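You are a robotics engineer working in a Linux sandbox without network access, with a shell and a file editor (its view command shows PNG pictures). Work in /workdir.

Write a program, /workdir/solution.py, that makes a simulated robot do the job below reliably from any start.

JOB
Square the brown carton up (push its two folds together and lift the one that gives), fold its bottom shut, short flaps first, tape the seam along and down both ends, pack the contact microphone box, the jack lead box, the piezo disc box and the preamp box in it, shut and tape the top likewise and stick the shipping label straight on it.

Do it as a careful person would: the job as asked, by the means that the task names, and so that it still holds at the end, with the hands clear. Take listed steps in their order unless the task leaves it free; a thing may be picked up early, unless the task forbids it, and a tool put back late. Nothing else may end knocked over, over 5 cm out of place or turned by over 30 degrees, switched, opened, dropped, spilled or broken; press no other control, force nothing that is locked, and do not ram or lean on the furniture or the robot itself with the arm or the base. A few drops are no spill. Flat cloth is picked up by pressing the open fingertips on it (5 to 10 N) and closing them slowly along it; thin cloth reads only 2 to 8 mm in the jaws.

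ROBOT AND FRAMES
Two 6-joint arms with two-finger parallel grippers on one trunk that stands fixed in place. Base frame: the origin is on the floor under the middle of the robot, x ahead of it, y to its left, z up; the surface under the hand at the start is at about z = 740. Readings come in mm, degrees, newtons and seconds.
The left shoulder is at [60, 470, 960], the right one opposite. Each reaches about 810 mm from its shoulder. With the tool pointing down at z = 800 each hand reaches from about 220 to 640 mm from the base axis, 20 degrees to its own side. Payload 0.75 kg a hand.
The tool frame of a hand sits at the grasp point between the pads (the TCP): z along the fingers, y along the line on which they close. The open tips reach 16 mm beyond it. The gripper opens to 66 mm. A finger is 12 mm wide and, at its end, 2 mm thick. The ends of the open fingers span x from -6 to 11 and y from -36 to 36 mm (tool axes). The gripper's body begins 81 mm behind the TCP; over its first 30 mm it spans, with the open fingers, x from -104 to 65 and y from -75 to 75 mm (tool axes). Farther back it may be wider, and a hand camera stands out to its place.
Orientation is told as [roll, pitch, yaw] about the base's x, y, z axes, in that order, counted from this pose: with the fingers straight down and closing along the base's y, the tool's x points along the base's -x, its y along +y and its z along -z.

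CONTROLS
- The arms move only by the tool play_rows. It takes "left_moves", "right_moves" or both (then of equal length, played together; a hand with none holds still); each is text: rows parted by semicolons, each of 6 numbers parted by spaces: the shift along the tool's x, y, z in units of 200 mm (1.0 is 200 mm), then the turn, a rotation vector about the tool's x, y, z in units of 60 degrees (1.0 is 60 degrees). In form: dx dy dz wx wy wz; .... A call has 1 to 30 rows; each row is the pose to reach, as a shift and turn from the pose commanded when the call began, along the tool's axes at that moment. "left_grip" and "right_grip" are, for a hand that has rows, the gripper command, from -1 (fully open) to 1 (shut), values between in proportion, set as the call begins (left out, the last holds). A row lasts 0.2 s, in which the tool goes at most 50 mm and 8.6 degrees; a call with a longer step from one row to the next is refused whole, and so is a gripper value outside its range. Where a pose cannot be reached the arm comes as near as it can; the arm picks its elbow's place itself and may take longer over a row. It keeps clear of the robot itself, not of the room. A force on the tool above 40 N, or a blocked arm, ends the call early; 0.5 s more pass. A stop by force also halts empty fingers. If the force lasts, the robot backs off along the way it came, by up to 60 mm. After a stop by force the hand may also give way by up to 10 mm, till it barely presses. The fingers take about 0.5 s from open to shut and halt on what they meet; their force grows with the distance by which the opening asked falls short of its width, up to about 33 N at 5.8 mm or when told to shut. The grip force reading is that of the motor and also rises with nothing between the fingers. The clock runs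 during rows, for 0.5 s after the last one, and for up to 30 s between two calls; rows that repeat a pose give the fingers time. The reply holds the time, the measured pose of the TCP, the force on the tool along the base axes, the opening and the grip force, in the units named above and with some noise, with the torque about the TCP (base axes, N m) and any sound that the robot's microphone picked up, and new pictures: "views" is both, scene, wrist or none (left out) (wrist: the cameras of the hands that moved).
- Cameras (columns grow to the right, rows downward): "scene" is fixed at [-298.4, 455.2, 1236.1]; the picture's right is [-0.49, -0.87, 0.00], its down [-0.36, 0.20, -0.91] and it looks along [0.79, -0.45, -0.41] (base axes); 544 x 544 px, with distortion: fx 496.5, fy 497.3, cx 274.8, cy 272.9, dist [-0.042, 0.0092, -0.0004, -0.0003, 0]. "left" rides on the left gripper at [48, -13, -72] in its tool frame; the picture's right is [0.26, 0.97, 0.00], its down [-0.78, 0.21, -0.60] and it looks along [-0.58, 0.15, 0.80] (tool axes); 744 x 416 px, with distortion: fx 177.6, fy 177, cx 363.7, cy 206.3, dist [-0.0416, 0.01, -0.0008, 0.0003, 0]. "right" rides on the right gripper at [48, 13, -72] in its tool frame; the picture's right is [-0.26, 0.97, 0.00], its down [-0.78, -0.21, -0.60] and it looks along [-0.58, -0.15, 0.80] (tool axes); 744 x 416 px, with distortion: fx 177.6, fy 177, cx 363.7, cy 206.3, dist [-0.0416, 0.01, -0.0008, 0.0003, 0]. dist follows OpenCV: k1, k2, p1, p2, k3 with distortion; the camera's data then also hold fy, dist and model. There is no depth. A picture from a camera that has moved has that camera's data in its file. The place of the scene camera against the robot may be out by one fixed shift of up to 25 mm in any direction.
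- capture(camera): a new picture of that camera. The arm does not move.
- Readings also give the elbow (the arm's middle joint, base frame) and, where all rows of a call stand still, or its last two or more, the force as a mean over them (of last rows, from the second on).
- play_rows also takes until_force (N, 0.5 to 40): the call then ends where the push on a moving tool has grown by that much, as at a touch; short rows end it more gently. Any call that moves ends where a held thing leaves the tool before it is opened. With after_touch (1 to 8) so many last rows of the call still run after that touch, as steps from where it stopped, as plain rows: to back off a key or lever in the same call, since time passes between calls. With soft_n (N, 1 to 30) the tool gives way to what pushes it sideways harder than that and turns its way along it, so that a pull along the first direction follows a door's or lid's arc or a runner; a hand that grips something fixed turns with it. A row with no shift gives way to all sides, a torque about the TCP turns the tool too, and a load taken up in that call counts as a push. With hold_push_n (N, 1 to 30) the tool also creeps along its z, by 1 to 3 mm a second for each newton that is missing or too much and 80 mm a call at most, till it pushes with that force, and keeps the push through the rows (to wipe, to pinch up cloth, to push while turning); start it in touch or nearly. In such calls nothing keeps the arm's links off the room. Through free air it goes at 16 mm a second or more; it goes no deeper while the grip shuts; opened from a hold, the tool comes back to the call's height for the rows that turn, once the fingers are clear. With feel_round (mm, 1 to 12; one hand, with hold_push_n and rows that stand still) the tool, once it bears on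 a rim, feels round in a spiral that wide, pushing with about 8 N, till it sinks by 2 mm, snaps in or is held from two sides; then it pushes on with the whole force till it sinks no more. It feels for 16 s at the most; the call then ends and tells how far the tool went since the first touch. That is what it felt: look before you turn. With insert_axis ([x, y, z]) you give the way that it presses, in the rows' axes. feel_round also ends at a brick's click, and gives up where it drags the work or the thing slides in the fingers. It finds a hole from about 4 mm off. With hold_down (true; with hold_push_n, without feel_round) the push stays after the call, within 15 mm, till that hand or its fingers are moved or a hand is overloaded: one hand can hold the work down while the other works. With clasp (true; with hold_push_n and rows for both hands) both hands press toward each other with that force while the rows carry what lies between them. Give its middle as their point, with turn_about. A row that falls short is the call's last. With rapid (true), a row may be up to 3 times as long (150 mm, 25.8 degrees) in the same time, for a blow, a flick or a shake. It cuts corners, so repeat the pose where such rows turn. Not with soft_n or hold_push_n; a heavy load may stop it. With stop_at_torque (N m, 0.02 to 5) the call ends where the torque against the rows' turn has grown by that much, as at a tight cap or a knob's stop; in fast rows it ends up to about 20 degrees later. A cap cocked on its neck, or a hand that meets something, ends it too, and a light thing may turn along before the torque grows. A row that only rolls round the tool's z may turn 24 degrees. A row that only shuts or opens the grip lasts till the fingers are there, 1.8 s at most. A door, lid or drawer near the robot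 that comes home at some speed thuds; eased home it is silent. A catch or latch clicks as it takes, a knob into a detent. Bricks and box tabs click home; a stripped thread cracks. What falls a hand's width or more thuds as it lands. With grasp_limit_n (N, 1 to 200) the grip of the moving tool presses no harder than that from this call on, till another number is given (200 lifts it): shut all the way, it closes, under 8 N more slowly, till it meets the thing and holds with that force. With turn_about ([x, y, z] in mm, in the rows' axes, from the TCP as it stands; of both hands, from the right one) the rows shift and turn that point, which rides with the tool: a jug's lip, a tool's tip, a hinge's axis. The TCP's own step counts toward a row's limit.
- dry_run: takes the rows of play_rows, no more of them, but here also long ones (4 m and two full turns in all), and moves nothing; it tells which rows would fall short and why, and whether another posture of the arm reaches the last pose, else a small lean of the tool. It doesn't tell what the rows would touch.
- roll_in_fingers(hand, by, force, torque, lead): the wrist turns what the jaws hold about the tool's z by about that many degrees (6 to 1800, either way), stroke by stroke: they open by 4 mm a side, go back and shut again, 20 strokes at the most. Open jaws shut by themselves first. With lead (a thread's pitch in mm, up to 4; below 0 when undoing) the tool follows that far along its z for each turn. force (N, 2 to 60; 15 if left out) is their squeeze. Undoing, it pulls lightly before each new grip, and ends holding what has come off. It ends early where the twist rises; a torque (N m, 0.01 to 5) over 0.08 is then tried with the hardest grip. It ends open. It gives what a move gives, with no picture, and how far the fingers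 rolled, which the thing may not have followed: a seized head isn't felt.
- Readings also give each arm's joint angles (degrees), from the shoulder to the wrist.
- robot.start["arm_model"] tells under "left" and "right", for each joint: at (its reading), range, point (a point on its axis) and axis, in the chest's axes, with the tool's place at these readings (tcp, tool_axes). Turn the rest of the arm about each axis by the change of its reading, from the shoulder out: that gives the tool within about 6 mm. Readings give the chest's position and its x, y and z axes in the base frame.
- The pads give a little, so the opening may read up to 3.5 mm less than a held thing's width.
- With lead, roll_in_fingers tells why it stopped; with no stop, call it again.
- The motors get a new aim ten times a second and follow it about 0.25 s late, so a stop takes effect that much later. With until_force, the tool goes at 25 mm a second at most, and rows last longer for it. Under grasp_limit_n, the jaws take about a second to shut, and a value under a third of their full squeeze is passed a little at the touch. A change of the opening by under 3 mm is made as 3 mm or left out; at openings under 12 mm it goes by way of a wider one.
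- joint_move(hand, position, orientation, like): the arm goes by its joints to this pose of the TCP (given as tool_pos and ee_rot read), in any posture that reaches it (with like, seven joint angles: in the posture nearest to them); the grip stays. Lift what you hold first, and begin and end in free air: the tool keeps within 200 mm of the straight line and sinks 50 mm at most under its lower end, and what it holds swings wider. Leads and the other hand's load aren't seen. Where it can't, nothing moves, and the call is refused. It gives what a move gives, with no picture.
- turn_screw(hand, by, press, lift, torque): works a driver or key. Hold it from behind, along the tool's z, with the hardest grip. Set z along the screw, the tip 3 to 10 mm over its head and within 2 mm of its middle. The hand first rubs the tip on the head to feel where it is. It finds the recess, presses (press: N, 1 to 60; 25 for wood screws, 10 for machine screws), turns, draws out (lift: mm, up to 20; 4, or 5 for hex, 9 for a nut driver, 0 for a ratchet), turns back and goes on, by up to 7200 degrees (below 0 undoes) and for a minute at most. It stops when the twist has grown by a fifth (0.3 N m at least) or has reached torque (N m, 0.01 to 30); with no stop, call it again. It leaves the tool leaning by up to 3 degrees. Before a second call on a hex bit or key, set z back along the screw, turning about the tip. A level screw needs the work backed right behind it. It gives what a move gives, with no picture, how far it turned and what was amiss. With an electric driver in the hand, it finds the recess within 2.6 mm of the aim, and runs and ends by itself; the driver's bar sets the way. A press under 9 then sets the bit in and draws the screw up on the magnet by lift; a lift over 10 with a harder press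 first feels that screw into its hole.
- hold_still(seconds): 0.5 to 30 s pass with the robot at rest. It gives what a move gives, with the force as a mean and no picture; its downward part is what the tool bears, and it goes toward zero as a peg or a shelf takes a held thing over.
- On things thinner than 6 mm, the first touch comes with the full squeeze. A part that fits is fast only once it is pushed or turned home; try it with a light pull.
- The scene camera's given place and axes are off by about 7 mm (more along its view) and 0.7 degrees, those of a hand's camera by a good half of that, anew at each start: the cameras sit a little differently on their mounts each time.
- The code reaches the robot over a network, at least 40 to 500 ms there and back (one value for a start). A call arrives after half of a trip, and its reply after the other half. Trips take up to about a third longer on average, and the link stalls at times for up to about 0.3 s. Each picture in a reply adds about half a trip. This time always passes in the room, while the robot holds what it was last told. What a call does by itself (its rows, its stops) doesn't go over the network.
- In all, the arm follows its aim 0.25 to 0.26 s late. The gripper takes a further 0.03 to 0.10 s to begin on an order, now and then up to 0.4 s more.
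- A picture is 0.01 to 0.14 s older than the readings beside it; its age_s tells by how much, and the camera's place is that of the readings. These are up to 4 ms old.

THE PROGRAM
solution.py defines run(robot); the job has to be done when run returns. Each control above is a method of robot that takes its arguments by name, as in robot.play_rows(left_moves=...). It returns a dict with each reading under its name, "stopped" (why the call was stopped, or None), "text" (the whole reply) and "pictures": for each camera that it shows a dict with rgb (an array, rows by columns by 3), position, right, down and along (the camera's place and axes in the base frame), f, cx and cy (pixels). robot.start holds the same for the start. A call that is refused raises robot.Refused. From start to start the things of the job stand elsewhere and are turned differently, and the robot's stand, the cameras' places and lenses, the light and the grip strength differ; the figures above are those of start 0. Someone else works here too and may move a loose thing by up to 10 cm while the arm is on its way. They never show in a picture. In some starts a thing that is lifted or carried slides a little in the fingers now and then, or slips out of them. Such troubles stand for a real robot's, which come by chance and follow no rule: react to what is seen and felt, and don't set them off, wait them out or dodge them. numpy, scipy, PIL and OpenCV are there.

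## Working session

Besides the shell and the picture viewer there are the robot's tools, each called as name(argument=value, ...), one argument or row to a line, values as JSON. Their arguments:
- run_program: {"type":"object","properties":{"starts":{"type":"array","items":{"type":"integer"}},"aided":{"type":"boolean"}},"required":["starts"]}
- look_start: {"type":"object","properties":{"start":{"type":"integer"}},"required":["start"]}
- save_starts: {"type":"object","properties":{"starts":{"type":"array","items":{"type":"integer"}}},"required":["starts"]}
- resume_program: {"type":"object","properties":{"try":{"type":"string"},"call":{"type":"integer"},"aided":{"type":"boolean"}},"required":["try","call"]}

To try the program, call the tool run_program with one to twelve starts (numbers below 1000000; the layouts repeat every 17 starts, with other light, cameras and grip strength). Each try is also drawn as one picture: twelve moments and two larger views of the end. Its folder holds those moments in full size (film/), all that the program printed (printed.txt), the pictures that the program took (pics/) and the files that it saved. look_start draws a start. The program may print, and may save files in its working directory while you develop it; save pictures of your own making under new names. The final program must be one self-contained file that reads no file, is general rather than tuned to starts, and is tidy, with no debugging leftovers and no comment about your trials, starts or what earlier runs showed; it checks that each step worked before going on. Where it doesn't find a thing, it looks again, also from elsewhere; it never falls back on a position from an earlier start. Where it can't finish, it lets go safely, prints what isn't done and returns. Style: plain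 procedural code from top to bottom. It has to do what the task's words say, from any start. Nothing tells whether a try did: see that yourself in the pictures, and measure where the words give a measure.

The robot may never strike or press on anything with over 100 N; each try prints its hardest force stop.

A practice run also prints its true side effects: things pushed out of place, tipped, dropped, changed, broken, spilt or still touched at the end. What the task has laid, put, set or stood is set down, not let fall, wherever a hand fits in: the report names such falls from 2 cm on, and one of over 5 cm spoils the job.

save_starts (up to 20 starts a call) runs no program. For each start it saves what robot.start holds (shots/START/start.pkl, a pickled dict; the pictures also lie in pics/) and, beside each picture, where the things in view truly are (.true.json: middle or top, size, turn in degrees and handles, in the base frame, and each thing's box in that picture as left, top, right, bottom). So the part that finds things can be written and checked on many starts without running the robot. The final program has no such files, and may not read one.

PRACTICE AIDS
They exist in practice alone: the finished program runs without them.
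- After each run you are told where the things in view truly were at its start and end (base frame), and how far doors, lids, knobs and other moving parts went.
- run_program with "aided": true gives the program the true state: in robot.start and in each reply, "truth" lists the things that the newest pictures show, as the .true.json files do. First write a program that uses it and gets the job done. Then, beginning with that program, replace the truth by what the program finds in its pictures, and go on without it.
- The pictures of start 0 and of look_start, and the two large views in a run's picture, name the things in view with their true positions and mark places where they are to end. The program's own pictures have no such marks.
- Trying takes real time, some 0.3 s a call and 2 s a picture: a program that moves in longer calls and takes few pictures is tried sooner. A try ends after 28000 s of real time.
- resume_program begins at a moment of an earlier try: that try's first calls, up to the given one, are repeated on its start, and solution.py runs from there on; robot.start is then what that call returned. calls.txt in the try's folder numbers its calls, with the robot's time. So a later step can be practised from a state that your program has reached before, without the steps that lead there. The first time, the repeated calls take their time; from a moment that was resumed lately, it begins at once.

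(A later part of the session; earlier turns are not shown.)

```bash
cd /workdir && python3 -c "
import pickle, json
for c in ['left','right']:
    for t in json.load(open(f'shots/0/pics/000_{c}.true.json'))['things']: print(c,t)
print()
for s in range(17):
    d={}
    for c in ['scene','left','right']:
        for t in json.load(open(f'shots/{s}/pics/000_{c}.true.json'))['things']: d[t['name']]=t
    st=pickle.load(open(f'shots/{s}/start.pkl','rb'))
    print('start',s, st['left_tool_pos'], st['right_tool_pos'], st['chest position'], st['chest axes'][0], st['pictures']['scene']['position'], st['pictures']['scene']['along'])
    for n,t in d.items():
        if 'flap' in n or 'wall' in n: continue
        print('   ',n,{k:v for k,v in t.items() if k not in('name','box')})
"
mkdir -p v; python3 -c "
from PIL import Image
for k in range(0,17,6):
    im=Image.new('RGB',(544*3,544*2))
    for i in range(6):
        if k+i<17: im.paste(Image.open(f'shots/{k+i}/pics/000_scene.png'),(544*(i%3),544*(i//3)))
    im.save(f'v/scene_{k}.png')
"
```

```text
left {'name': 'brown carton', 'centre': [424.0, 85.0, 742.0], 'size': [210.0, 96.0, 4.0], 'yaw': -90.0, 'tilt': 0, 'foot_top_z': [740.0, 743.0]}
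left {'name': 'contact microphone box', 'centre': [418.0, 416.0, 767.0], 'size': [52.0, 78.0, 36.0], 'yaw': 76.0, 'tilt': 0, 'foot_top_z': [749.0, 785.0], 'box': [400, 157, 446, 199]}
left {'name': 'brown carton inside', 'top': [382.0, 85.0, 818.0], 'size': [198.0, 138.0], 'yaw': -90.0}
left {'name': 'jack lead box', 'centre': [453.0, 251.0, 764.0], 'size': [50.0, 84.0, 32.0], 'yaw': -176.0, 'tilt': 11, 'foot_top_z': [740.0, 788.0], 'box': [322, 154, 367, 191]}
left {'name': 'piezo disc box', 'centre': [603.0, 314.0, 762.0], 'size': [48.0, 62.0, 28.0], 'yaw': 47.0, 'tilt': 13, 'foot_top_z': [740.0, 784.0], 'box': [339, 216, 368, 239]}
left {'name': 'preamp box', 'centre': [312.0, 270.0, 766.0], 'size': [46.0, 66.0, 34.0], 'yaw': 41.0, 'tilt': 0, 'foot_top_z': [749.0, 783.0], 'box': [351, 82, 399, 128]}
left {'name': 'shipping label', 'centre': [427.0, -441.0, 815.0], 'size': [76.0, 114.0, 0.0], 'yaw': -84.0, 'tilt': 0, 'foot_top_z': [814.0, 816.0]}
left {'name': 'brown carton back bottom flap', 'centre': [338.0, -65.0, 751.0], 'handles': [[308.0, -99.0, 751.0]], 'moves': 'turns', 'axis': [0.0, -1.0, 0.0], 'pivot': [376.0, -65.0, 751.0], 'now': 0.0, 'shut_open': [90.0, 0.0], 'box': [49, -29, 242, 100]}
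left {'name': 'brown carton back wall', 'centre': [425.0, -65.0, 751.0], 'moves': 'turns', 'axis': [-1.0, 0.0, 0.0], 'pivot': [425.0, -170.0, 749.0], 'now': 178.0, 'shut_open': [90.0, 0.0], 'box': [96, 54, 247, 153]}
left {'name': 'brown carton right bottom flap', 'centre': [342.0, -95.0, 744.0], 'handles': [[312.0, -71.0, 744.0]], 'moves': 'turns', 'axis': [0.0, 1.0, -0.03], 'pivot': [380.0, -95.0, 744.0], 'now': -0.0, 'shut_open': [90.0, 0.0]}
left {'name': 'brown carton front bottom flap', 'centre': [338.0, 85.0, 742.0], 'handles': [[308.0, 119.0, 742.0]], 'moves': 'turns', 'axis': [0.0, 1.0, 0.0], 'pivot': [376.0, 85.0, 742.0], 'now': 0.0, 'shut_open': [90.0, 0.0], 'box': [201, 34, 332, 124]}
left {'name': 'brown carton left bottom flap', 'centre': [342.0, 115.0, 748.0], 'handles': [[312.0, 91.0, 749.0]], 'moves': 'turns', 'axis': [0.0, -1.0, 0.03], 'pivot': [380.0, 115.0, 748.0], 'now': 0.0, 'shut_open': [90.0, 0.0], 'box': [239, 51, 330, 129]}
left {'name': 'brown carton back top flap', 'centre': [511.0, -65.0, 751.0], 'handles': [[541.0, -65.0, 751.0]], 'moves': 'turns', 'axis': [0.0, 1.0, 0.0], 'pivot': [473.0, -65.0, 751.0], 'now': 0.0, 'shut_open': [90.0, 0.0], 'box': [131, 120, 245, 171]}
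left {'name': 'brown carton left wall', 'centre': [424.0, 115.0, 748.0], 'moves': 'turns', 'axis': [-1.0, 0.0, 0.0], 'pivot': [424.0, 40.0, 749.0], 'now': 2.0, 'shut_open': [90.0, 0.0], 'box': [241, 103, 324, 169]}
left {'name': 'brown carton front top flap', 'centre': [511.0, 85.0, 742.0], 'handles': [[541.0, 85.0, 742.0]], 'moves': 'turns', 'axis': [0.0, -1.0, 0.0], 'pivot': [473.0, 85.0, 742.0], 'now': 0.0, 'shut_open': [90.0, 0.0], 'box': [243, 150, 316, 196]}
left {'name': 'brown carton left top flap', 'centre': [507.0, 115.0, 748.0], 'handles': [[537.0, 115.0, 748.0]], 'moves': 'turns', 'axis': [0.0, 1.0, -0.03], 'pivot': [469.0, 115.0, 748.0], 'now': 0.0, 'shut_open': [90.0, 0.0], 'box': [246, 150, 316, 196]}
right {'name': 'brown carton', 'centre': [424.0, 85.0, 742.0], 'size': [210.0, 96.0, 4.0], 'yaw': -90.0, 'tilt': 0, 'foot_top_z': [740.0, 743.0]}
right {'name': 'contact microphone box', 'centre': [418.0, 416.0, 767.0], 'size': [52.0, 78.0, 36.0], 'yaw': 76.0, 'tilt': 0, 'foot_top_z': [749.0, 785.0], 'box': [692, -79, 929, 82]}
right {'name': 'brown carton inside', 'top': [382.0, 85.0, 818.0], 'size': [198.0, 138.0], 'yaw': -90.0}
right {'name': 'jack lead box', 'centre': [453.0, 251.0, 764.0], 'size': [50.0, 84.0, 32.0], 'yaw': -176.0, 'tilt': 11, 'foot_top_z': [740.0, 788.0], 'box': [532, 92, 639, 154]}
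right {'name': 'piezo disc box', 'centre': [603.0, 314.0, 762.0], 'size': [48.0, 62.0, 28.0], 'yaw': 47.0, 'tilt': 13, 'foot_top_z': [740.0, 784.0], 'box': [577, 174, 625, 192]}
right {'name': 'preamp box', 'centre': [312.0, 270.0, 766.0], 'size': [46.0, 66.0, 34.0], 'yaw': 41.0, 'tilt': 0, 'foot_top_z': [749.0, 783.0], 'box': [581, -63, 739, 35]}
right {'name': 'shipping label', 'centre': [427.0, -441.0, 815.0], 'size': [76.0, 114.0, 0.0], 'yaw': -84.0, 'tilt': 0, 'foot_top_z': [814.0, 816.0], 'box': [154, 216, 220, 261]}
right {'name': 'brown carton back bottom flap', 'centre': [338.0, -65.0, 751.0], 'handles': [[308.0, -99.0, 751.0]], 'moves': 'turns', 'axis': [0.0, -1.0, 0.0], 'pivot': [376.0, -65.0, 751.0], 'now': 0.0, 'shut_open': [90.0, 0.0], 'box': [280, 64, 422, 164]}
right {'name': 'brown carton back wall', 'centre': [425.0, -65.0, 751.0], 'moves': 'turns', 'axis': [-1.0, 0.0, 0.0], 'pivot': [425.0, -170.0, 749.0], 'now': 178.0, 'shut_open': [90.0, 0.0], 'box': [304, 120, 431, 207]}
right {'name': 'brown carton right bottom flap', 'centre': [342.0, -95.0, 744.0], 'handles': [[312.0, -71.0, 744.0]], 'moves': 'turns', 'axis': [0.0, 1.0, -0.03], 'pivot': [380.0, -95.0, 744.0], 'now': -0.0, 'shut_open': [90.0, 0.0]}
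right {'name': 'brown carton front bottom flap', 'centre': [338.0, 85.0, 742.0], 'handles': [[308.0, 119.0, 742.0]], 'moves': 'turns', 'axis': [0.0, 1.0, 0.0], 'pivot': [376.0, 85.0, 742.0], 'now': 0.0, 'shut_open': [90.0, 0.0], 'box': [411, 11, 535, 122]}
right {'name': 'brown carton left bottom flap', 'centre': [342.0, 115.0, 748.0], 'handles': [[312.0, 91.0, 749.0]], 'moves': 'turns', 'axis': [0.0, -1.0, 0.03], 'pivot': [380.0, 115.0, 748.0], 'now': 0.0, 'shut_open': [90.0, 0.0], 'box': [416, 14, 538, 125]}
right {'name': 'brown carton back top flap', 'centre': [511.0, -65.0, 751.0], 'handles': [[541.0, -65.0, 751.0]], 'moves': 'turns', 'axis': [0.0, 1.0, 0.0], 'pivot': [473.0, -65.0, 751.0], 'now': 0.0, 'shut_open': [90.0, 0.0], 'box': [330, 177, 436, 232]}
right {'name': 'brown carton left wall', 'centre': [424.0, 115.0, 748.0], 'moves': 'turns', 'axis': [-1.0, 0.0, 0.0], 'pivot': [424.0, 40.0, 749.0], 'now': 2.0, 'shut_open': [90.0, 0.0], 'box': [424, 84, 531, 168]}
right {'name': 'brown carton front top flap', 'centre': [511.0, 85.0, 742.0], 'handles': [[541.0, 85.0, 742.0]], 'moves': 'turns', 'axis': [0.0, -1.0, 0.0], 'pivot': [473.0, 85.0, 742.0], 'now': 0.0, 'shut_open': [90.0, 0.0], 'box': [433, 187, 438, 205]}
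right {'name': 'brown carton left top flap', 'centre': [507.0, 115.0, 748.0], 'handles': [[537.0, 115.0, 748.0]], 'moves': 'turns', 'axis': [0.0, 1.0, -0.03], 'pivot': [469.0, 115.0, 748.0], 'now': 0.0, 'shut_open': [90.0, 0.0], 'box': [436, 145, 520, 206]}

start 0 [332.9, 253.0, 1039.5] [350.1, -35.3, 979.0] [0.1, 0.1, 960.0] [1.0, 0.0004, 0.0] [-298.4  455.2 1236.1] [ 0.7913 -0.4503 -0.4136]
    brown carton {'centre': [424.0, 85.0, 742.0], 'size': [210.0, 96.0, 4.0], 'yaw': -90.0, 'tilt': 0, 'foot_top_z': [740.0, 743.0]}
    contact microphone box {'centre': [418.0, 416.0, 767.0], 'size': [52.0, 78.0, 36.0], 'yaw': 76.0, 'tilt': 0, 'foot_top_z': [749.0, 785.0]}
    brown carton inside {'top': [382.0, 85.0, 818.0], 'size': [198.0, 138.0], 'yaw': -90.0}
    jack lead box {'centre': [453.0, 251.0, 764.0], 'size': [50.0, 84.0, 32.0], 'yaw': -176.0, 'tilt': 11, 'foot_top_z': [740.0, 788.0]}
    piezo disc box {'centre': [603.0, 314.0, 762.0], 'size': [48.0, 62.0, 28.0], 'yaw': 47.0, 'tilt': 13, 'foot_top_z': [740.0, 784.0]}
    preamp box {'centre': [312.0, 270.0, 766.0], 'size': [46.0, 66.0, 34.0], 'yaw': 41.0, 'tilt': 0, 'foot_top_z': [749.0, 783.0]}
    shipping label {'centre': [427.0, -441.0, 815.0], 'size': [76.0, 114.0, 0.0], 'yaw': -84.0, 'tilt': 0, 'foot_top_z': [814.0, 816.0]}
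start 1 [462.0, 361.0, 992.2] [284.4, -47.4, 1048.3] [-0.1, 0.0, 959.9] [1.0, 0.0, 0.0] [ 329.2 1204.7 1430.4] [ 0.0635 -0.8729 -0.4837]
    brown carton {'centre': [475.0, 35.0, 742.0], 'size': [210.0, 96.0, 4.0], 'yaw': -90.0, 'tilt': 0, 'foot_top_z': [740.0, 743.0]}
    contact microphone box {'centre': [589.0, 403.0, 766.0], 'size': [52.0, 78.0, 36.0], 'yaw': 26.0, 'tilt': 10, 'foot_top_z': [740.0, 792.0]}
    brown carton inside {'top': [432.0, 35.0, 818.0], 'size': [198.0, 138.0], 'yaw': -90.0}
    jack lead box {'centre': [510.0, 260.0, 765.0], 'size': [50.0, 84.0, 32.0], 'yaw': 84.0, 'tilt': 0, 'foot_top_z': [749.0, 781.0]}
    piezo disc box {'centre': [629.0, 251.0, 760.0], 'size': [48.0, 62.0, 28.0], 'yaw': -130.0, 'tilt': 9, 'foot_top_z': [740.0, 780.0]}
    preamp box {'centre': [358.0, 365.0, 766.0], 'size': [46.0, 66.0, 34.0], 'yaw': 18.0, 'tilt': 0, 'foot_top_z': [749.0, 783.0]}
    shipping label {'centre': [500.0, -476.0, 815.0], 'size': [76.0, 114.0, 0.0], 'yaw': -92.0, 'tilt': 0, 'foot_top_z': [814.0, 816.0]}
    order board {'centre': [466.0, 313.0, 744.0], 'size': [200.0, 300.0, 9.0], 'yaw': -99.0, 'tilt': 0, 'foot_top_z': [740.0, 749.0]}
start 2 [370.7, 291.0, 1058.9] [288.6, -11.6, 1053.4] [-0.1, -0.2, 960.0] [1.0, 0.0, 0.0] [ 289.1   11.1 1823.5] [ 0.1279 -0.0094 -0.9917]
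    contact microphone box {'centre': [626.0, 345.0, 767.0], 'size': [52.0, 78.0, 36.0], 'yaw': 122.0, 'tilt': 0, 'foot_top_z': [749.0, 785.0]}
    brown carton inside {'top': [432.0, 85.0, 818.0], 'size': [198.0, 138.0], 'yaw': -90.0}
    jack lead box {'centre': [378.0, 418.0, 765.0], 'size': [50.0, 84.0, 32.0], 'yaw': 158.0, 'tilt': 0, 'foot_top_z': [749.0, 781.0]}
    piezo disc box {'centre': [503.0, 290.0, 763.0], 'size': [48.0, 62.0, 28.0], 'yaw': -22.0, 'tilt': 0, 'foot_top_z': [749.0, 777.0]}
    preamp box {'centre': [370.0, 242.0, 762.0], 'size': [46.0, 66.0, 34.0], 'yaw': 78.0, 'tilt': 12, 'foot_top_z': [740.0, 785.0]}
    shipping label {'centre': [504.0, -426.0, 815.0], 'size': [76.0, 114.0, 0.0], 'yaw': -98.0, 'tilt': 0, 'foot_top_z': [814.0, 816.0]}
    order board {'centre': [503.0, 354.0, 744.0], 'size': [200.0, 300.0, 9.0], 'yaw': -93.0, 'tilt': 0, 'foot_top_z': [740.0, 749.0]}
    red tape gun {'centre': [498.0, -258.0, 769.0], 'size': [307.0, 125.0, 58.0], 'yaw': 6.0, 'tilt': 0, 'foot_top_z': [740.0, 798.0], 'handles': [[407.0, -284.0, 769.0]]}
start 3 [360.3, 365.4, 1041.3] [351.8, -19.0, 976.7] [-0.1, -0.1, 960.0] [1.0, 0.0, 0.0] [  83.2  815.  1203.4] [ 0.3993 -0.8105 -0.4286]
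    brown carton {'centre': [425.0, 85.0, 742.0], 'size': [210.0, 96.0, 4.0], 'yaw': -90.0, 'tilt': 0, 'foot_top_z': [740.0, 743.0]}
    contact microphone box {'centre': [596.0, 409.0, 767.0], 'size': [52.0, 78.0, 36.0], 'yaw': -77.0, 'tilt': 0, 'foot_top_z': [749.0, 785.0]}
    brown carton inside {'top': [382.0, 85.0, 818.0], 'size': [198.0, 138.0], 'yaw': -90.0}
    jack lead box {'centre': [487.0, 449.0, 765.0], 'size': [50.0, 84.0, 32.0], 'yaw': -171.0, 'tilt': 0, 'foot_top_z': [749.0, 781.0]}
    piezo disc box {'centre': [566.0, 288.0, 763.0], 'size': [48.0, 62.0, 28.0], 'yaw': -48.0, 'tilt': 0, 'foot_top_z': [749.0, 777.0]}
    preamp box {'centre': [464.0, 299.0, 766.0], 'size': [46.0, 66.0, 34.0], 'yaw': 98.0, 'tilt': 0, 'foot_top_z': [749.0, 783.0]}
    shipping label {'centre': [448.0, -424.0, 815.0], 'size': [76.0, 114.0, 0.0], 'yaw': -102.0, 'tilt': 0, 'foot_top_z': [814.0, 816.0]}
    order board {'centre': [464.0, 355.0, 744.0], 'size': [200.0, 300.0, 9.0], 'yaw': -84.0, 'tilt': 0, 'foot_top_z': [740.0, 749.0]}
start 4 [378.9, 388.1, 1055.2] [287.8, -23.6, 1056.7] [-0.0, 0.2, 959.8] [1.0, 0.0, 0.0] [  59.3 1143.9 1374. ] [ 0.2836 -0.8451 -0.4533]
    brown carton {'centre': [425.0, 85.0, 742.0], 'size': [210.0, 96.0, 4.0], 'yaw': -90.0, 'tilt': 0, 'foot_top_z': [740.0, 743.0]}
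    contact microphone box {'centre': [535.0, 446.0, 767.0], 'size': [52.0, 78.0, 36.0], 'yaw': 92.0, 'tilt': 0, 'foot_top_z': [749.0, 785.0]}
    brown carton inside {'top': [382.0, 85.0, 818.0], 'size': [198.0, 138.0], 'yaw': -90.0}
    jack lead box {'centre': [384.0, 455.0, 765.0], 'size': [50.0, 84.0, 32.0], 'yaw': 76.0, 'tilt': 0, 'foot_top_z': [749.0, 781.0]}
    piezo disc box {'centre': [552.0, 274.0, 763.0], 'size': [48.0, 62.0, 28.0], 'yaw': -151.0, 'tilt': 0, 'foot_top_z': [749.0, 777.0]}
    preamp box {'centre': [358.0, 351.0, 766.0], 'size': [46.0, 66.0, 34.0], 'yaw': -29.0, 'tilt': 0, 'foot_top_z': [749.0, 783.0]}
    shipping label {'centre': [425.0, -417.0, 815.0], 'size': [76.0, 114.0, 0.0], 'yaw': -87.0, 'tilt': 0, 'foot_top_z': [814.0, 816.0]}
    order board {'centre': [426.0, 363.0, 744.0], 'size': [200.0, 300.0, 9.0], 'yaw': -93.0, 'tilt': 0, 'foot_top_z': [740.0, 749.0]}
start 5 [417.7, 325.0, 1038.8] [287.0, -27.2, 1076.2] [0.0, 0.0, 959.9] [1.0, 0.0, 0.0] [  14.6  794.6 1230.2] [ 0.4902 -0.7302 -0.4758]
    brown carton {'centre': [425.0, 85.0, 742.0], 'size': [210.0, 96.0, 4.0], 'yaw': -90.0, 'tilt': 0, 'foot_top_z': [740.0, 743.0]}
    contact microphone box {'centre': [535.0, 412.0, 767.0], 'size': [52.0, 78.0, 36.0], 'yaw': -105.0, 'tilt': 0, 'foot_top_z': [749.0, 785.0]}
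    brown carton inside {'top': [382.0, 85.0, 818.0], 'size': [198.0, 138.0], 'yaw': -90.0}
    jack lead box {'centre': [349.0, 453.0, 763.0], 'size': [50.0, 84.0, 32.0], 'yaw': 117.0, 'tilt': 11, 'foot_top_z': [740.0, 787.0]}
    piezo disc box {'centre': [431.0, 240.0, 762.0], 'size': [48.0, 62.0, 28.0], 'yaw': -80.0, 'tilt': 17, 'foot_top_z': [740.0, 783.0]}
    preamp box {'centre': [400.0, 323.0, 766.0], 'size': [46.0, 66.0, 34.0], 'yaw': -79.0, 'tilt': 0, 'foot_top_z': [749.0, 783.0]}
    shipping label {'centre': [445.0, -431.0, 815.0], 'size': [76.0, 114.0, 0.0], 'yaw': -95.0, 'tilt': 0, 'foot_top_z': [814.0, 816.0]}
    order board {'centre': [439.0, 347.0, 744.0], 'size': [200.0, 300.0, 9.0], 'yaw': -88.0, 'tilt': 0, 'foot_top_z': [740.0, 749.0]}
start 6 [381.3, 351.6, 1012.9] [287.9, -5.8, 991.7] [-0.0, -0.1, 960.2] [1.0, 0.0, 0.0] [ 169.7  -37.1 1816.3] [ 0.2284  0.0348 -0.973 ]
    brown carton {'centre': [425.0, 85.0, 742.0], 'size': [210.0, 96.0, 4.0], 'yaw': -90.0, 'tilt': 0, 'foot_top_z': [740.0, 743.0]}
    contact microphone box {'centre': [520.0, 455.0, 763.0], 'size': [52.0, 78.0, 36.0], 'yaw': 92.0, 'tilt': 10, 'foot_top_z': [740.0, 787.0]}
    brown carton inside {'top': [382.0, 85.0, 818.0], 'size': [198.0, 138.0], 'yaw': -90.0}
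    jack lead box {'centre': [394.0, 381.0, 765.0], 'size': [50.0, 84.0, 32.0], 'yaw': 175.0, 'tilt': 0, 'foot_top_z': [749.0, 781.0]}
    piezo disc box {'centre': [557.0, 289.0, 763.0], 'size': [48.0, 62.0, 28.0], 'yaw': -170.0, 'tilt': 0, 'foot_top_z': [749.0, 777.0]}
    preamp box {'centre': [310.0, 347.0, 766.0], 'size': [46.0, 66.0, 34.0], 'yaw': 160.0, 'tilt': 0, 'foot_top_z': [749.0, 783.0]}
    shipping label {'centre': [437.0, -427.0, 815.0], 'size': [76.0, 114.0, 0.0], 'yaw': -81.0, 'tilt': 0, 'foot_top_z': [814.0, 816.0]}
    order board {'centre': [452.0, 339.0, 744.0], 'size': [200.0, 300.0, 9.0], 'yaw': -96.0, 'tilt': 0, 'foot_top_z': [740.0, 749.0]}
start 7 [422.3, 279.6, 988.4] [347.6, -59.3, 1003.3] [0.2, 0.1, 960.0] [1.0, 0.0004, 0.0] [  64.7 1163.7 1229.3] [ 0.3106 -0.8986 -0.31  ]
    brown carton {'centre': [474.0, 35.0, 742.0], 'size': [210.0, 96.0, 4.0], 'yaw': -90.0, 'tilt': 0, 'foot_top_z': [740.0, 743.0]}
    contact microphone box {'centre': [598.0, 330.0, 767.0], 'size': [52.0, 78.0, 36.0], 'yaw': -19.0, 'tilt': 0, 'foot_top_z': [749.0, 785.0]}
    brown carton inside {'top': [432.0, 35.0, 818.0], 'size': [198.0, 138.0], 'yaw': -90.0}
    jack lead box {'centre': [465.0, 425.0, 763.0], 'size': [50.0, 84.0, 32.0], 'yaw': -5.0, 'tilt': 9, 'foot_top_z': [740.0, 787.0]}
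    piezo disc box {'centre': [575.0, 224.0, 761.0], 'size': [48.0, 62.0, 28.0], 'yaw': 105.0, 'tilt': 18, 'foot_top_z': [740.0, 782.0]}
    preamp box {'centre': [399.0, 298.0, 766.0], 'size': [46.0, 66.0, 34.0], 'yaw': 124.0, 'tilt': 0, 'foot_top_z': [749.0, 783.0]}
    shipping label {'centre': [481.0, -467.0, 815.0], 'size': [76.0, 114.0, 0.0], 'yaw': -92.0, 'tilt': 0, 'foot_top_z': [814.0, 816.0]}
    order board {'centre': [490.0, 316.0, 744.0], 'size': [200.0, 300.0, 9.0], 'yaw': -77.0, 'tilt': 0, 'foot_top_z': [740.0, 749.0]}
start 8 [382.6, 328.1, 994.1] [352.0, 3.2, 970.9] [0.1, 0.1, 960.0] [1.0, 0.0, 0.0] [ 299.8  861.4 1273.4] [ 0.1042 -0.829  -0.5494]
    brown carton {'centre': [425.0, 85.0, 742.0], 'size': [210.0, 96.0, 4.0], 'yaw': -90.0, 'tilt': 0, 'foot_top_z': [740.0, 743.0]}
    contact microphone box {'centre': [528.0, 354.0, 767.0], 'size': [52.0, 78.0, 36.0], 'yaw': 68.0, 'tilt': 0, 'foot_top_z': [749.0, 785.0]}
    brown carton inside {'top': [382.0, 85.0, 818.0], 'size': [198.0, 138.0], 'yaw': -90.0}
    jack lead box {'centre': [383.0, 460.0, 765.0], 'size': [50.0, 84.0, 32.0], 'yaw': 69.0, 'tilt': 0, 'foot_top_z': [749.0, 781.0]}
    piezo disc box {'centre': [608.0, 440.0, 759.0], 'size': [48.0, 62.0, 28.0], 'yaw': 90.0, 'tilt': 10, 'foot_top_z': [740.0, 778.0]}
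    preamp box {'centre': [375.0, 281.0, 766.0], 'size': [46.0, 66.0, 34.0], 'yaw': -155.0, 'tilt': 0, 'foot_top_z': [749.0, 783.0]}
    shipping label {'centre': [420.0, -433.0, 815.0], 'size': [76.0, 114.0, 0.0], 'yaw': -94.0, 'tilt': 0, 'foot_top_z': [814.0, 816.0]}
    order board {'centre': [443.0, 350.0, 744.0], 'size': [200.0, 300.0, 9.0], 'yaw': -103.0, 'tilt': 0, 'foot_top_z': [740.0, 749.0]}
start 9 [356.7, 287.5, 1057.0] [283.9, -50.3, 1042.6] [0.1, -0.0, 960.1] [1.0, 0.0, 0.0] [ 239.   898.3 1228. ] [ 0.2007 -0.8504 -0.4864]
    brown carton {'centre': [425.0, 85.0, 742.0], 'size': [210.0, 96.0, 4.0], 'yaw': -90.0, 'tilt': 0, 'foot_top_z': [740.0, 743.0]}
    contact microphone box {'centre': [522.0, 292.0, 767.0], 'size': [52.0, 78.0, 36.0], 'yaw': 2.0, 'tilt': 0, 'foot_top_z': [749.0, 785.0]}
    brown carton inside {'top': [382.0, 85.0, 818.0], 'size': [198.0, 138.0], 'yaw': -90.0}
    jack lead box {'centre': [392.0, 330.0, 765.0], 'size': [50.0, 84.0, 32.0], 'yaw': 94.0, 'tilt': 0, 'foot_top_z': [749.0, 781.0]}
    piezo disc box {'centre': [564.0, 463.0, 759.0], 'size': [48.0, 62.0, 28.0], 'yaw': -120.0, 'tilt': 9, 'foot_top_z': [740.0, 778.0]}
    preamp box {'centre': [292.0, 337.0, 766.0], 'size': [46.0, 66.0, 34.0], 'yaw': 13.0, 'tilt': 0, 'foot_top_z': [749.0, 783.0]}
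    shipping label {'centre': [414.0, -435.0, 815.0], 'size': [76.0, 114.0, 0.0], 'yaw': -72.0, 'tilt': 0, 'foot_top_z': [814.0, 816.0]}
    order board {'centre': [433.0, 352.0, 744.0], 'size': [200.0, 300.0, 9.0], 'yaw': -97.0, 'tilt': 0, 'foot_top_z': [740.0, 749.0]}
start 10 [361.5, 207.9, 1009.4] [342.1, -83.6, 1000.2] [-0.0, 0.1, 960.2] [1.0, 0.0, 0.0] [-356.9  390.2 1201.4] [ 0.8409 -0.4133 -0.3495]
    brown carton {'centre': [425.0, -15.0, 742.0], 'size': [210.0, 96.0, 4.0], 'yaw': -90.0, 'tilt': 0, 'foot_top_z': [740.0, 743.0]}
    contact microphone box {'centre': [393.0, 276.0, 767.0], 'size': [52.0, 78.0, 36.0], 'yaw': -123.0, 'tilt': 0, 'foot_top_z': [749.0, 785.0]}
    brown carton inside {'top': [382.0, -15.0, 818.0], 'size': [198.0, 138.0], 'yaw': -90.0}
    jack lead box {'centre': [429.0, 400.0, 762.0], 'size': [50.0, 84.0, 32.0], 'yaw': -75.0, 'tilt': 8, 'foot_top_z': [740.0, 784.0]}
    piezo disc box {'centre': [526.0, 189.0, 763.0], 'size': [48.0, 62.0, 28.0], 'yaw': 155.0, 'tilt': 0, 'foot_top_z': [749.0, 777.0]}
    preamp box {'centre': [357.0, 180.0, 765.0], 'size': [46.0, 66.0, 34.0], 'yaw': 8.0, 'tilt': 12, 'foot_top_z': [740.0, 789.0]}
    shipping label {'centre': [453.0, -523.0, 815.0], 'size': [76.0, 114.0, 0.0], 'yaw': -86.0, 'tilt': 0, 'foot_top_z': [814.0, 816.0]}
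    order board {'centre': [432.0, 271.0, 744.0], 'size': [200.0, 300.0, 9.0], 'yaw': -106.0, 'tilt': 0, 'foot_top_z': [740.0, 749.0]}
start 11 [311.4, 167.6, 1066.6] [338.0, -99.8, 1033.0] [-0.0, 0.1, 960.1] [1.0, 0.0004, 0.0] [ 129.2  700.7 1192.5] [ 0.3261 -0.8168 -0.4759]
    brown carton {'centre': [425.0, -15.0, 742.0], 'size': [210.0, 96.0, 4.0], 'yaw': -90.0, 'tilt': 0, 'foot_top_z': [740.0, 743.0]}
    contact microphone box {'centre': [569.0, 289.0, 767.0], 'size': [52.0, 78.0, 36.0], 'yaw': 34.0, 'tilt': 0, 'foot_top_z': [749.0, 785.0]}
    brown carton inside {'top': [382.0, -15.0, 818.0], 'size': [198.0, 138.0], 'yaw': -90.0}
    jack lead box {'centre': [399.0, 316.0, 765.0], 'size': [50.0, 84.0, 32.0], 'yaw': -99.0, 'tilt': 0, 'foot_top_z': [749.0, 781.0]}
    piezo disc box {'centre': [532.0, 164.0, 763.0], 'size': [48.0, 62.0, 28.0], 'yaw': 10.0, 'tilt': 0, 'foot_top_z': [749.0, 777.0]}
    preamp box {'centre': [399.0, 230.0, 766.0], 'size': [46.0, 66.0, 34.0], 'yaw': -67.0, 'tilt': 0, 'foot_top_z': [749.0, 783.0]}
    shipping label {'centre': [428.0, -527.0, 815.0], 'size': [76.0, 114.0, 0.0], 'yaw': -97.0, 'tilt': 0, 'foot_top_z': [814.0, 816.0]}
    order board {'centre': [452.0, 249.0, 744.0], 'size': [200.0, 300.0, 9.0], 'yaw': -81.0, 'tilt': 0, 'foot_top_z': [740.0, 749.0]}
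start 12 [351.4, 225.6, 1045.1] [352.0, -18.0, 999.7] [0.1, -0.1, 959.8] [1.0, 0.0004, 0.0] [ 148.4  806.2 1289. ] [ 0.2827 -0.7677 -0.575 ]
    brown carton {'centre': [424.0, 35.0, 742.0], 'size': [210.0, 96.0, 4.0], 'yaw': -90.0, 'tilt': 0, 'foot_top_z': [740.0, 743.0]}
    contact microphone box {'centre': [587.0, 382.0, 766.0], 'size': [52.0, 78.0, 36.0], 'yaw': 121.0, 'tilt': 10, 'foot_top_z': [740.0, 792.0]}
    brown carton inside {'top': [382.0, 35.0, 818.0], 'size': [198.0, 138.0], 'yaw': -90.0}
    jack lead box {'centre': [401.0, 325.0, 765.0], 'size': [50.0, 84.0, 32.0], 'yaw': 145.0, 'tilt': 0, 'foot_top_z': [749.0, 781.0]}
    piezo disc box {'centre': [305.0, 426.0, 761.0], 'size': [48.0, 62.0, 28.0], 'yaw': -165.0, 'tilt': 12, 'foot_top_z': [740.0, 782.0]}
    preamp box {'centre': [280.0, 212.0, 763.0], 'size': [46.0, 66.0, 34.0], 'yaw': 18.0, 'tilt': 19, 'foot_top_z': [740.0, 787.0]}
    shipping label {'centre': [451.0, -479.0, 815.0], 'size': [76.0, 114.0, 0.0], 'yaw': -102.0, 'tilt': 0, 'foot_top_z': [814.0, 816.0]}
    order board {'centre': [433.0, 324.0, 744.0], 'size': [200.0, 300.0, 9.0], 'yaw': -86.0, 'tilt': 0, 'foot_top_z': [740.0, 749.0]}
start 13 [345.0, 236.4, 1060.0] [287.6, -19.4, 1049.3] [-0.0, -0.1, 960.0] [1.0, 0.0004, 0.0] [ -32.8  670.  1269.2] [ 0.5029 -0.6774 -0.5369]
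    brown carton {'centre': [424.0, 85.0, 742.0], 'size': [210.0, 96.0, 4.0], 'yaw': -90.0, 'tilt': 0, 'foot_top_z': [740.0, 743.0]}
    contact microphone box {'centre': [609.0, 285.0, 767.0], 'size': [52.0, 78.0, 36.0], 'yaw': 5.0, 'tilt': 0, 'foot_top_z': [749.0, 785.0]}
    brown carton inside {'top': [382.0, 85.0, 818.0], 'size': [198.0, 138.0], 'yaw': -90.0}
    jack lead box {'centre': [379.0, 378.0, 765.0], 'size': [50.0, 84.0, 32.0], 'yaw': 148.0, 'tilt': 0, 'foot_top_z': [749.0, 781.0]}
    piezo disc box {'centre': [323.0, 247.0, 763.0], 'size': [48.0, 62.0, 28.0], 'yaw': 35.0, 'tilt': 0, 'foot_top_z': [749.0, 777.0]}
    preamp box {'centre': [450.0, 279.0, 766.0], 'size': [46.0, 66.0, 34.0], 'yaw': 130.0, 'tilt': 0, 'foot_top_z': [749.0, 783.0]}
    shipping label {'centre': [400.0, -435.0, 815.0], 'size': [76.0, 114.0, 0.0], 'yaw': -88.0, 'tilt': 0, 'foot_top_z': [814.0, 816.0]}
    order board {'centre': [464.0, 328.0, 744.0], 'size': [200.0, 300.0, 9.0], 'yaw': -88.0, 'tilt': 0, 'foot_top_z': [740.0, 749.0]}
start 14 [381.9, 323.0, 1047.3] [288.2, -9.0, 1040.2] [-0.1, 0.1, 959.9] [1.0, 0.0, 0.0] [ 233.7  883.3 1180.9] [ 0.2301 -0.8879 -0.3983]
    brown carton {'centre': [425.0, 85.0, 742.0], 'size': [210.0, 96.0, 4.0], 'yaw': -90.0, 'tilt': 0, 'foot_top_z': [740.0, 743.0]}
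    contact microphone box {'centre': [599.0, 438.0, 765.0], 'size': [52.0, 78.0, 36.0], 'yaw': 136.0, 'tilt': 9, 'foot_top_z': [740.0, 790.0]}
    brown carton inside {'top': [382.0, 85.0, 818.0], 'size': [198.0, 138.0], 'yaw': -90.0}
    jack lead box {'centre': [570.0, 285.0, 765.0], 'size': [50.0, 84.0, 32.0], 'yaw': -16.0, 'tilt': 0, 'foot_top_z': [749.0, 781.0]}
    piezo disc box {'centre': [475.0, 304.0, 763.0], 'size': [48.0, 62.0, 28.0], 'yaw': 5.0, 'tilt': 0, 'foot_top_z': [749.0, 777.0]}
    preamp box {'centre': [481.0, 421.0, 766.0], 'size': [46.0, 66.0, 34.0], 'yaw': 64.0, 'tilt': 0, 'foot_top_z': [749.0, 783.0]}
    shipping label {'centre': [453.0, -422.0, 815.0], 'size': [76.0, 114.0, 0.0], 'yaw': -91.0, 'tilt': 0, 'foot_top_z': [814.0, 816.0]}
    order board {'centre': [444.0, 350.0, 744.0], 'size': [200.0, 300.0, 9.0], 'yaw': -85.0, 'tilt': 0, 'foot_top_z': [740.0, 749.0]}
start 15 [430.2, 337.6, 1001.9] [287.1, -16.0, 949.3] [-0.2, -0.1, 960.1] [1.0, 0.0, 0.0] [  22.7  823.4 1087.4] [ 0.4955 -0.814  -0.3031]
    brown carton {'centre': [425.0, 85.0, 742.0], 'size': [210.0, 96.0, 4.0], 'yaw': -90.0, 'tilt': 0, 'foot_top_z': [740.0, 743.0]}
    contact microphone box {'centre': [559.0, 308.0, 767.0], 'size': [52.0, 78.0, 36.0], 'yaw': -7.0, 'tilt': 0, 'foot_top_z': [749.0, 785.0]}
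    brown carton inside {'top': [382.0, 85.0, 818.0], 'size': [198.0, 138.0], 'yaw': -90.0}
    jack lead box {'centre': [363.0, 453.0, 762.0], 'size': [50.0, 84.0, 32.0], 'yaw': -107.0, 'tilt': 9, 'foot_top_z': [740.0, 783.0]}
    piezo disc box {'centre': [308.0, 236.0, 762.0], 'size': [48.0, 62.0, 28.0], 'yaw': -81.0, 'tilt': 15, 'foot_top_z': [740.0, 784.0]}
    preamp box {'centre': [477.0, 384.0, 766.0], 'size': [46.0, 66.0, 34.0], 'yaw': -85.0, 'tilt': 0, 'foot_top_z': [749.0, 783.0]}
    shipping label {'centre': [448.0, -426.0, 815.0], 'size': [76.0, 114.0, 0.0], 'yaw': -98.0, 'tilt': 0, 'foot_top_z': [814.0, 816.0]}
    order board {'centre': [456.0, 337.0, 744.0], 'size': [200.0, 300.0, 9.0], 'yaw': -85.0, 'tilt': 0, 'foot_top_z': [740.0, 749.0]}
start 16 [404.9, 307.7, 1024.9] [282.6, -55.9, 949.5] [0.0, -0.0, 960.1] [1.0, 0.0, 0.0] [ 276.    41.4 1801.9] [ 0.1977 -0.0895 -0.9762]
    brown carton {'centre': [475.0, 35.0, 742.0], 'size': [210.0, 96.0, 4.0], 'yaw': -90.0, 'tilt': 0, 'foot_top_z': [740.0, 743.0]}
    contact microphone box {'centre': [512.0, 381.0, 767.0], 'size': [52.0, 78.0, 36.0], 'yaw': -77.0, 'tilt': 0, 'foot_top_z': [749.0, 785.0]}
    brown carton inside {'top': [432.0, 35.0, 818.0], 'size': [198.0, 138.0], 'yaw': -90.0}
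    jack lead box {'centre': [381.0, 328.0, 765.0], 'size': [50.0, 84.0, 32.0], 'yaw': -28.0, 'tilt': 0, 'foot_top_z': [749.0, 781.0]}
    piezo disc box {'centre': [637.0, 232.0, 761.0], 'size': [48.0, 62.0, 28.0], 'yaw': 45.0, 'tilt': 11, 'foot_top_z': [740.0, 783.0]}
    preamp box {'centre': [499.0, 203.0, 764.0], 'size': [46.0, 66.0, 34.0], 'yaw': 88.0, 'tilt': 14, 'foot_top_z': [740.0, 788.0]}
    shipping label {'centre': [454.0, -485.0, 815.0], 'size': [76.0, 114.0, 0.0], 'yaw': -79.0, 'tilt': 0, 'foot_top_z': [814.0, 816.0]}
    order board {'centre': [502.0, 316.0, 744.0], 'size': [200.0, 300.0, 9.0], 'yaw': -78.0, 'tilt': 0, 'foot_top_z': [740.0, 749.0]}
```

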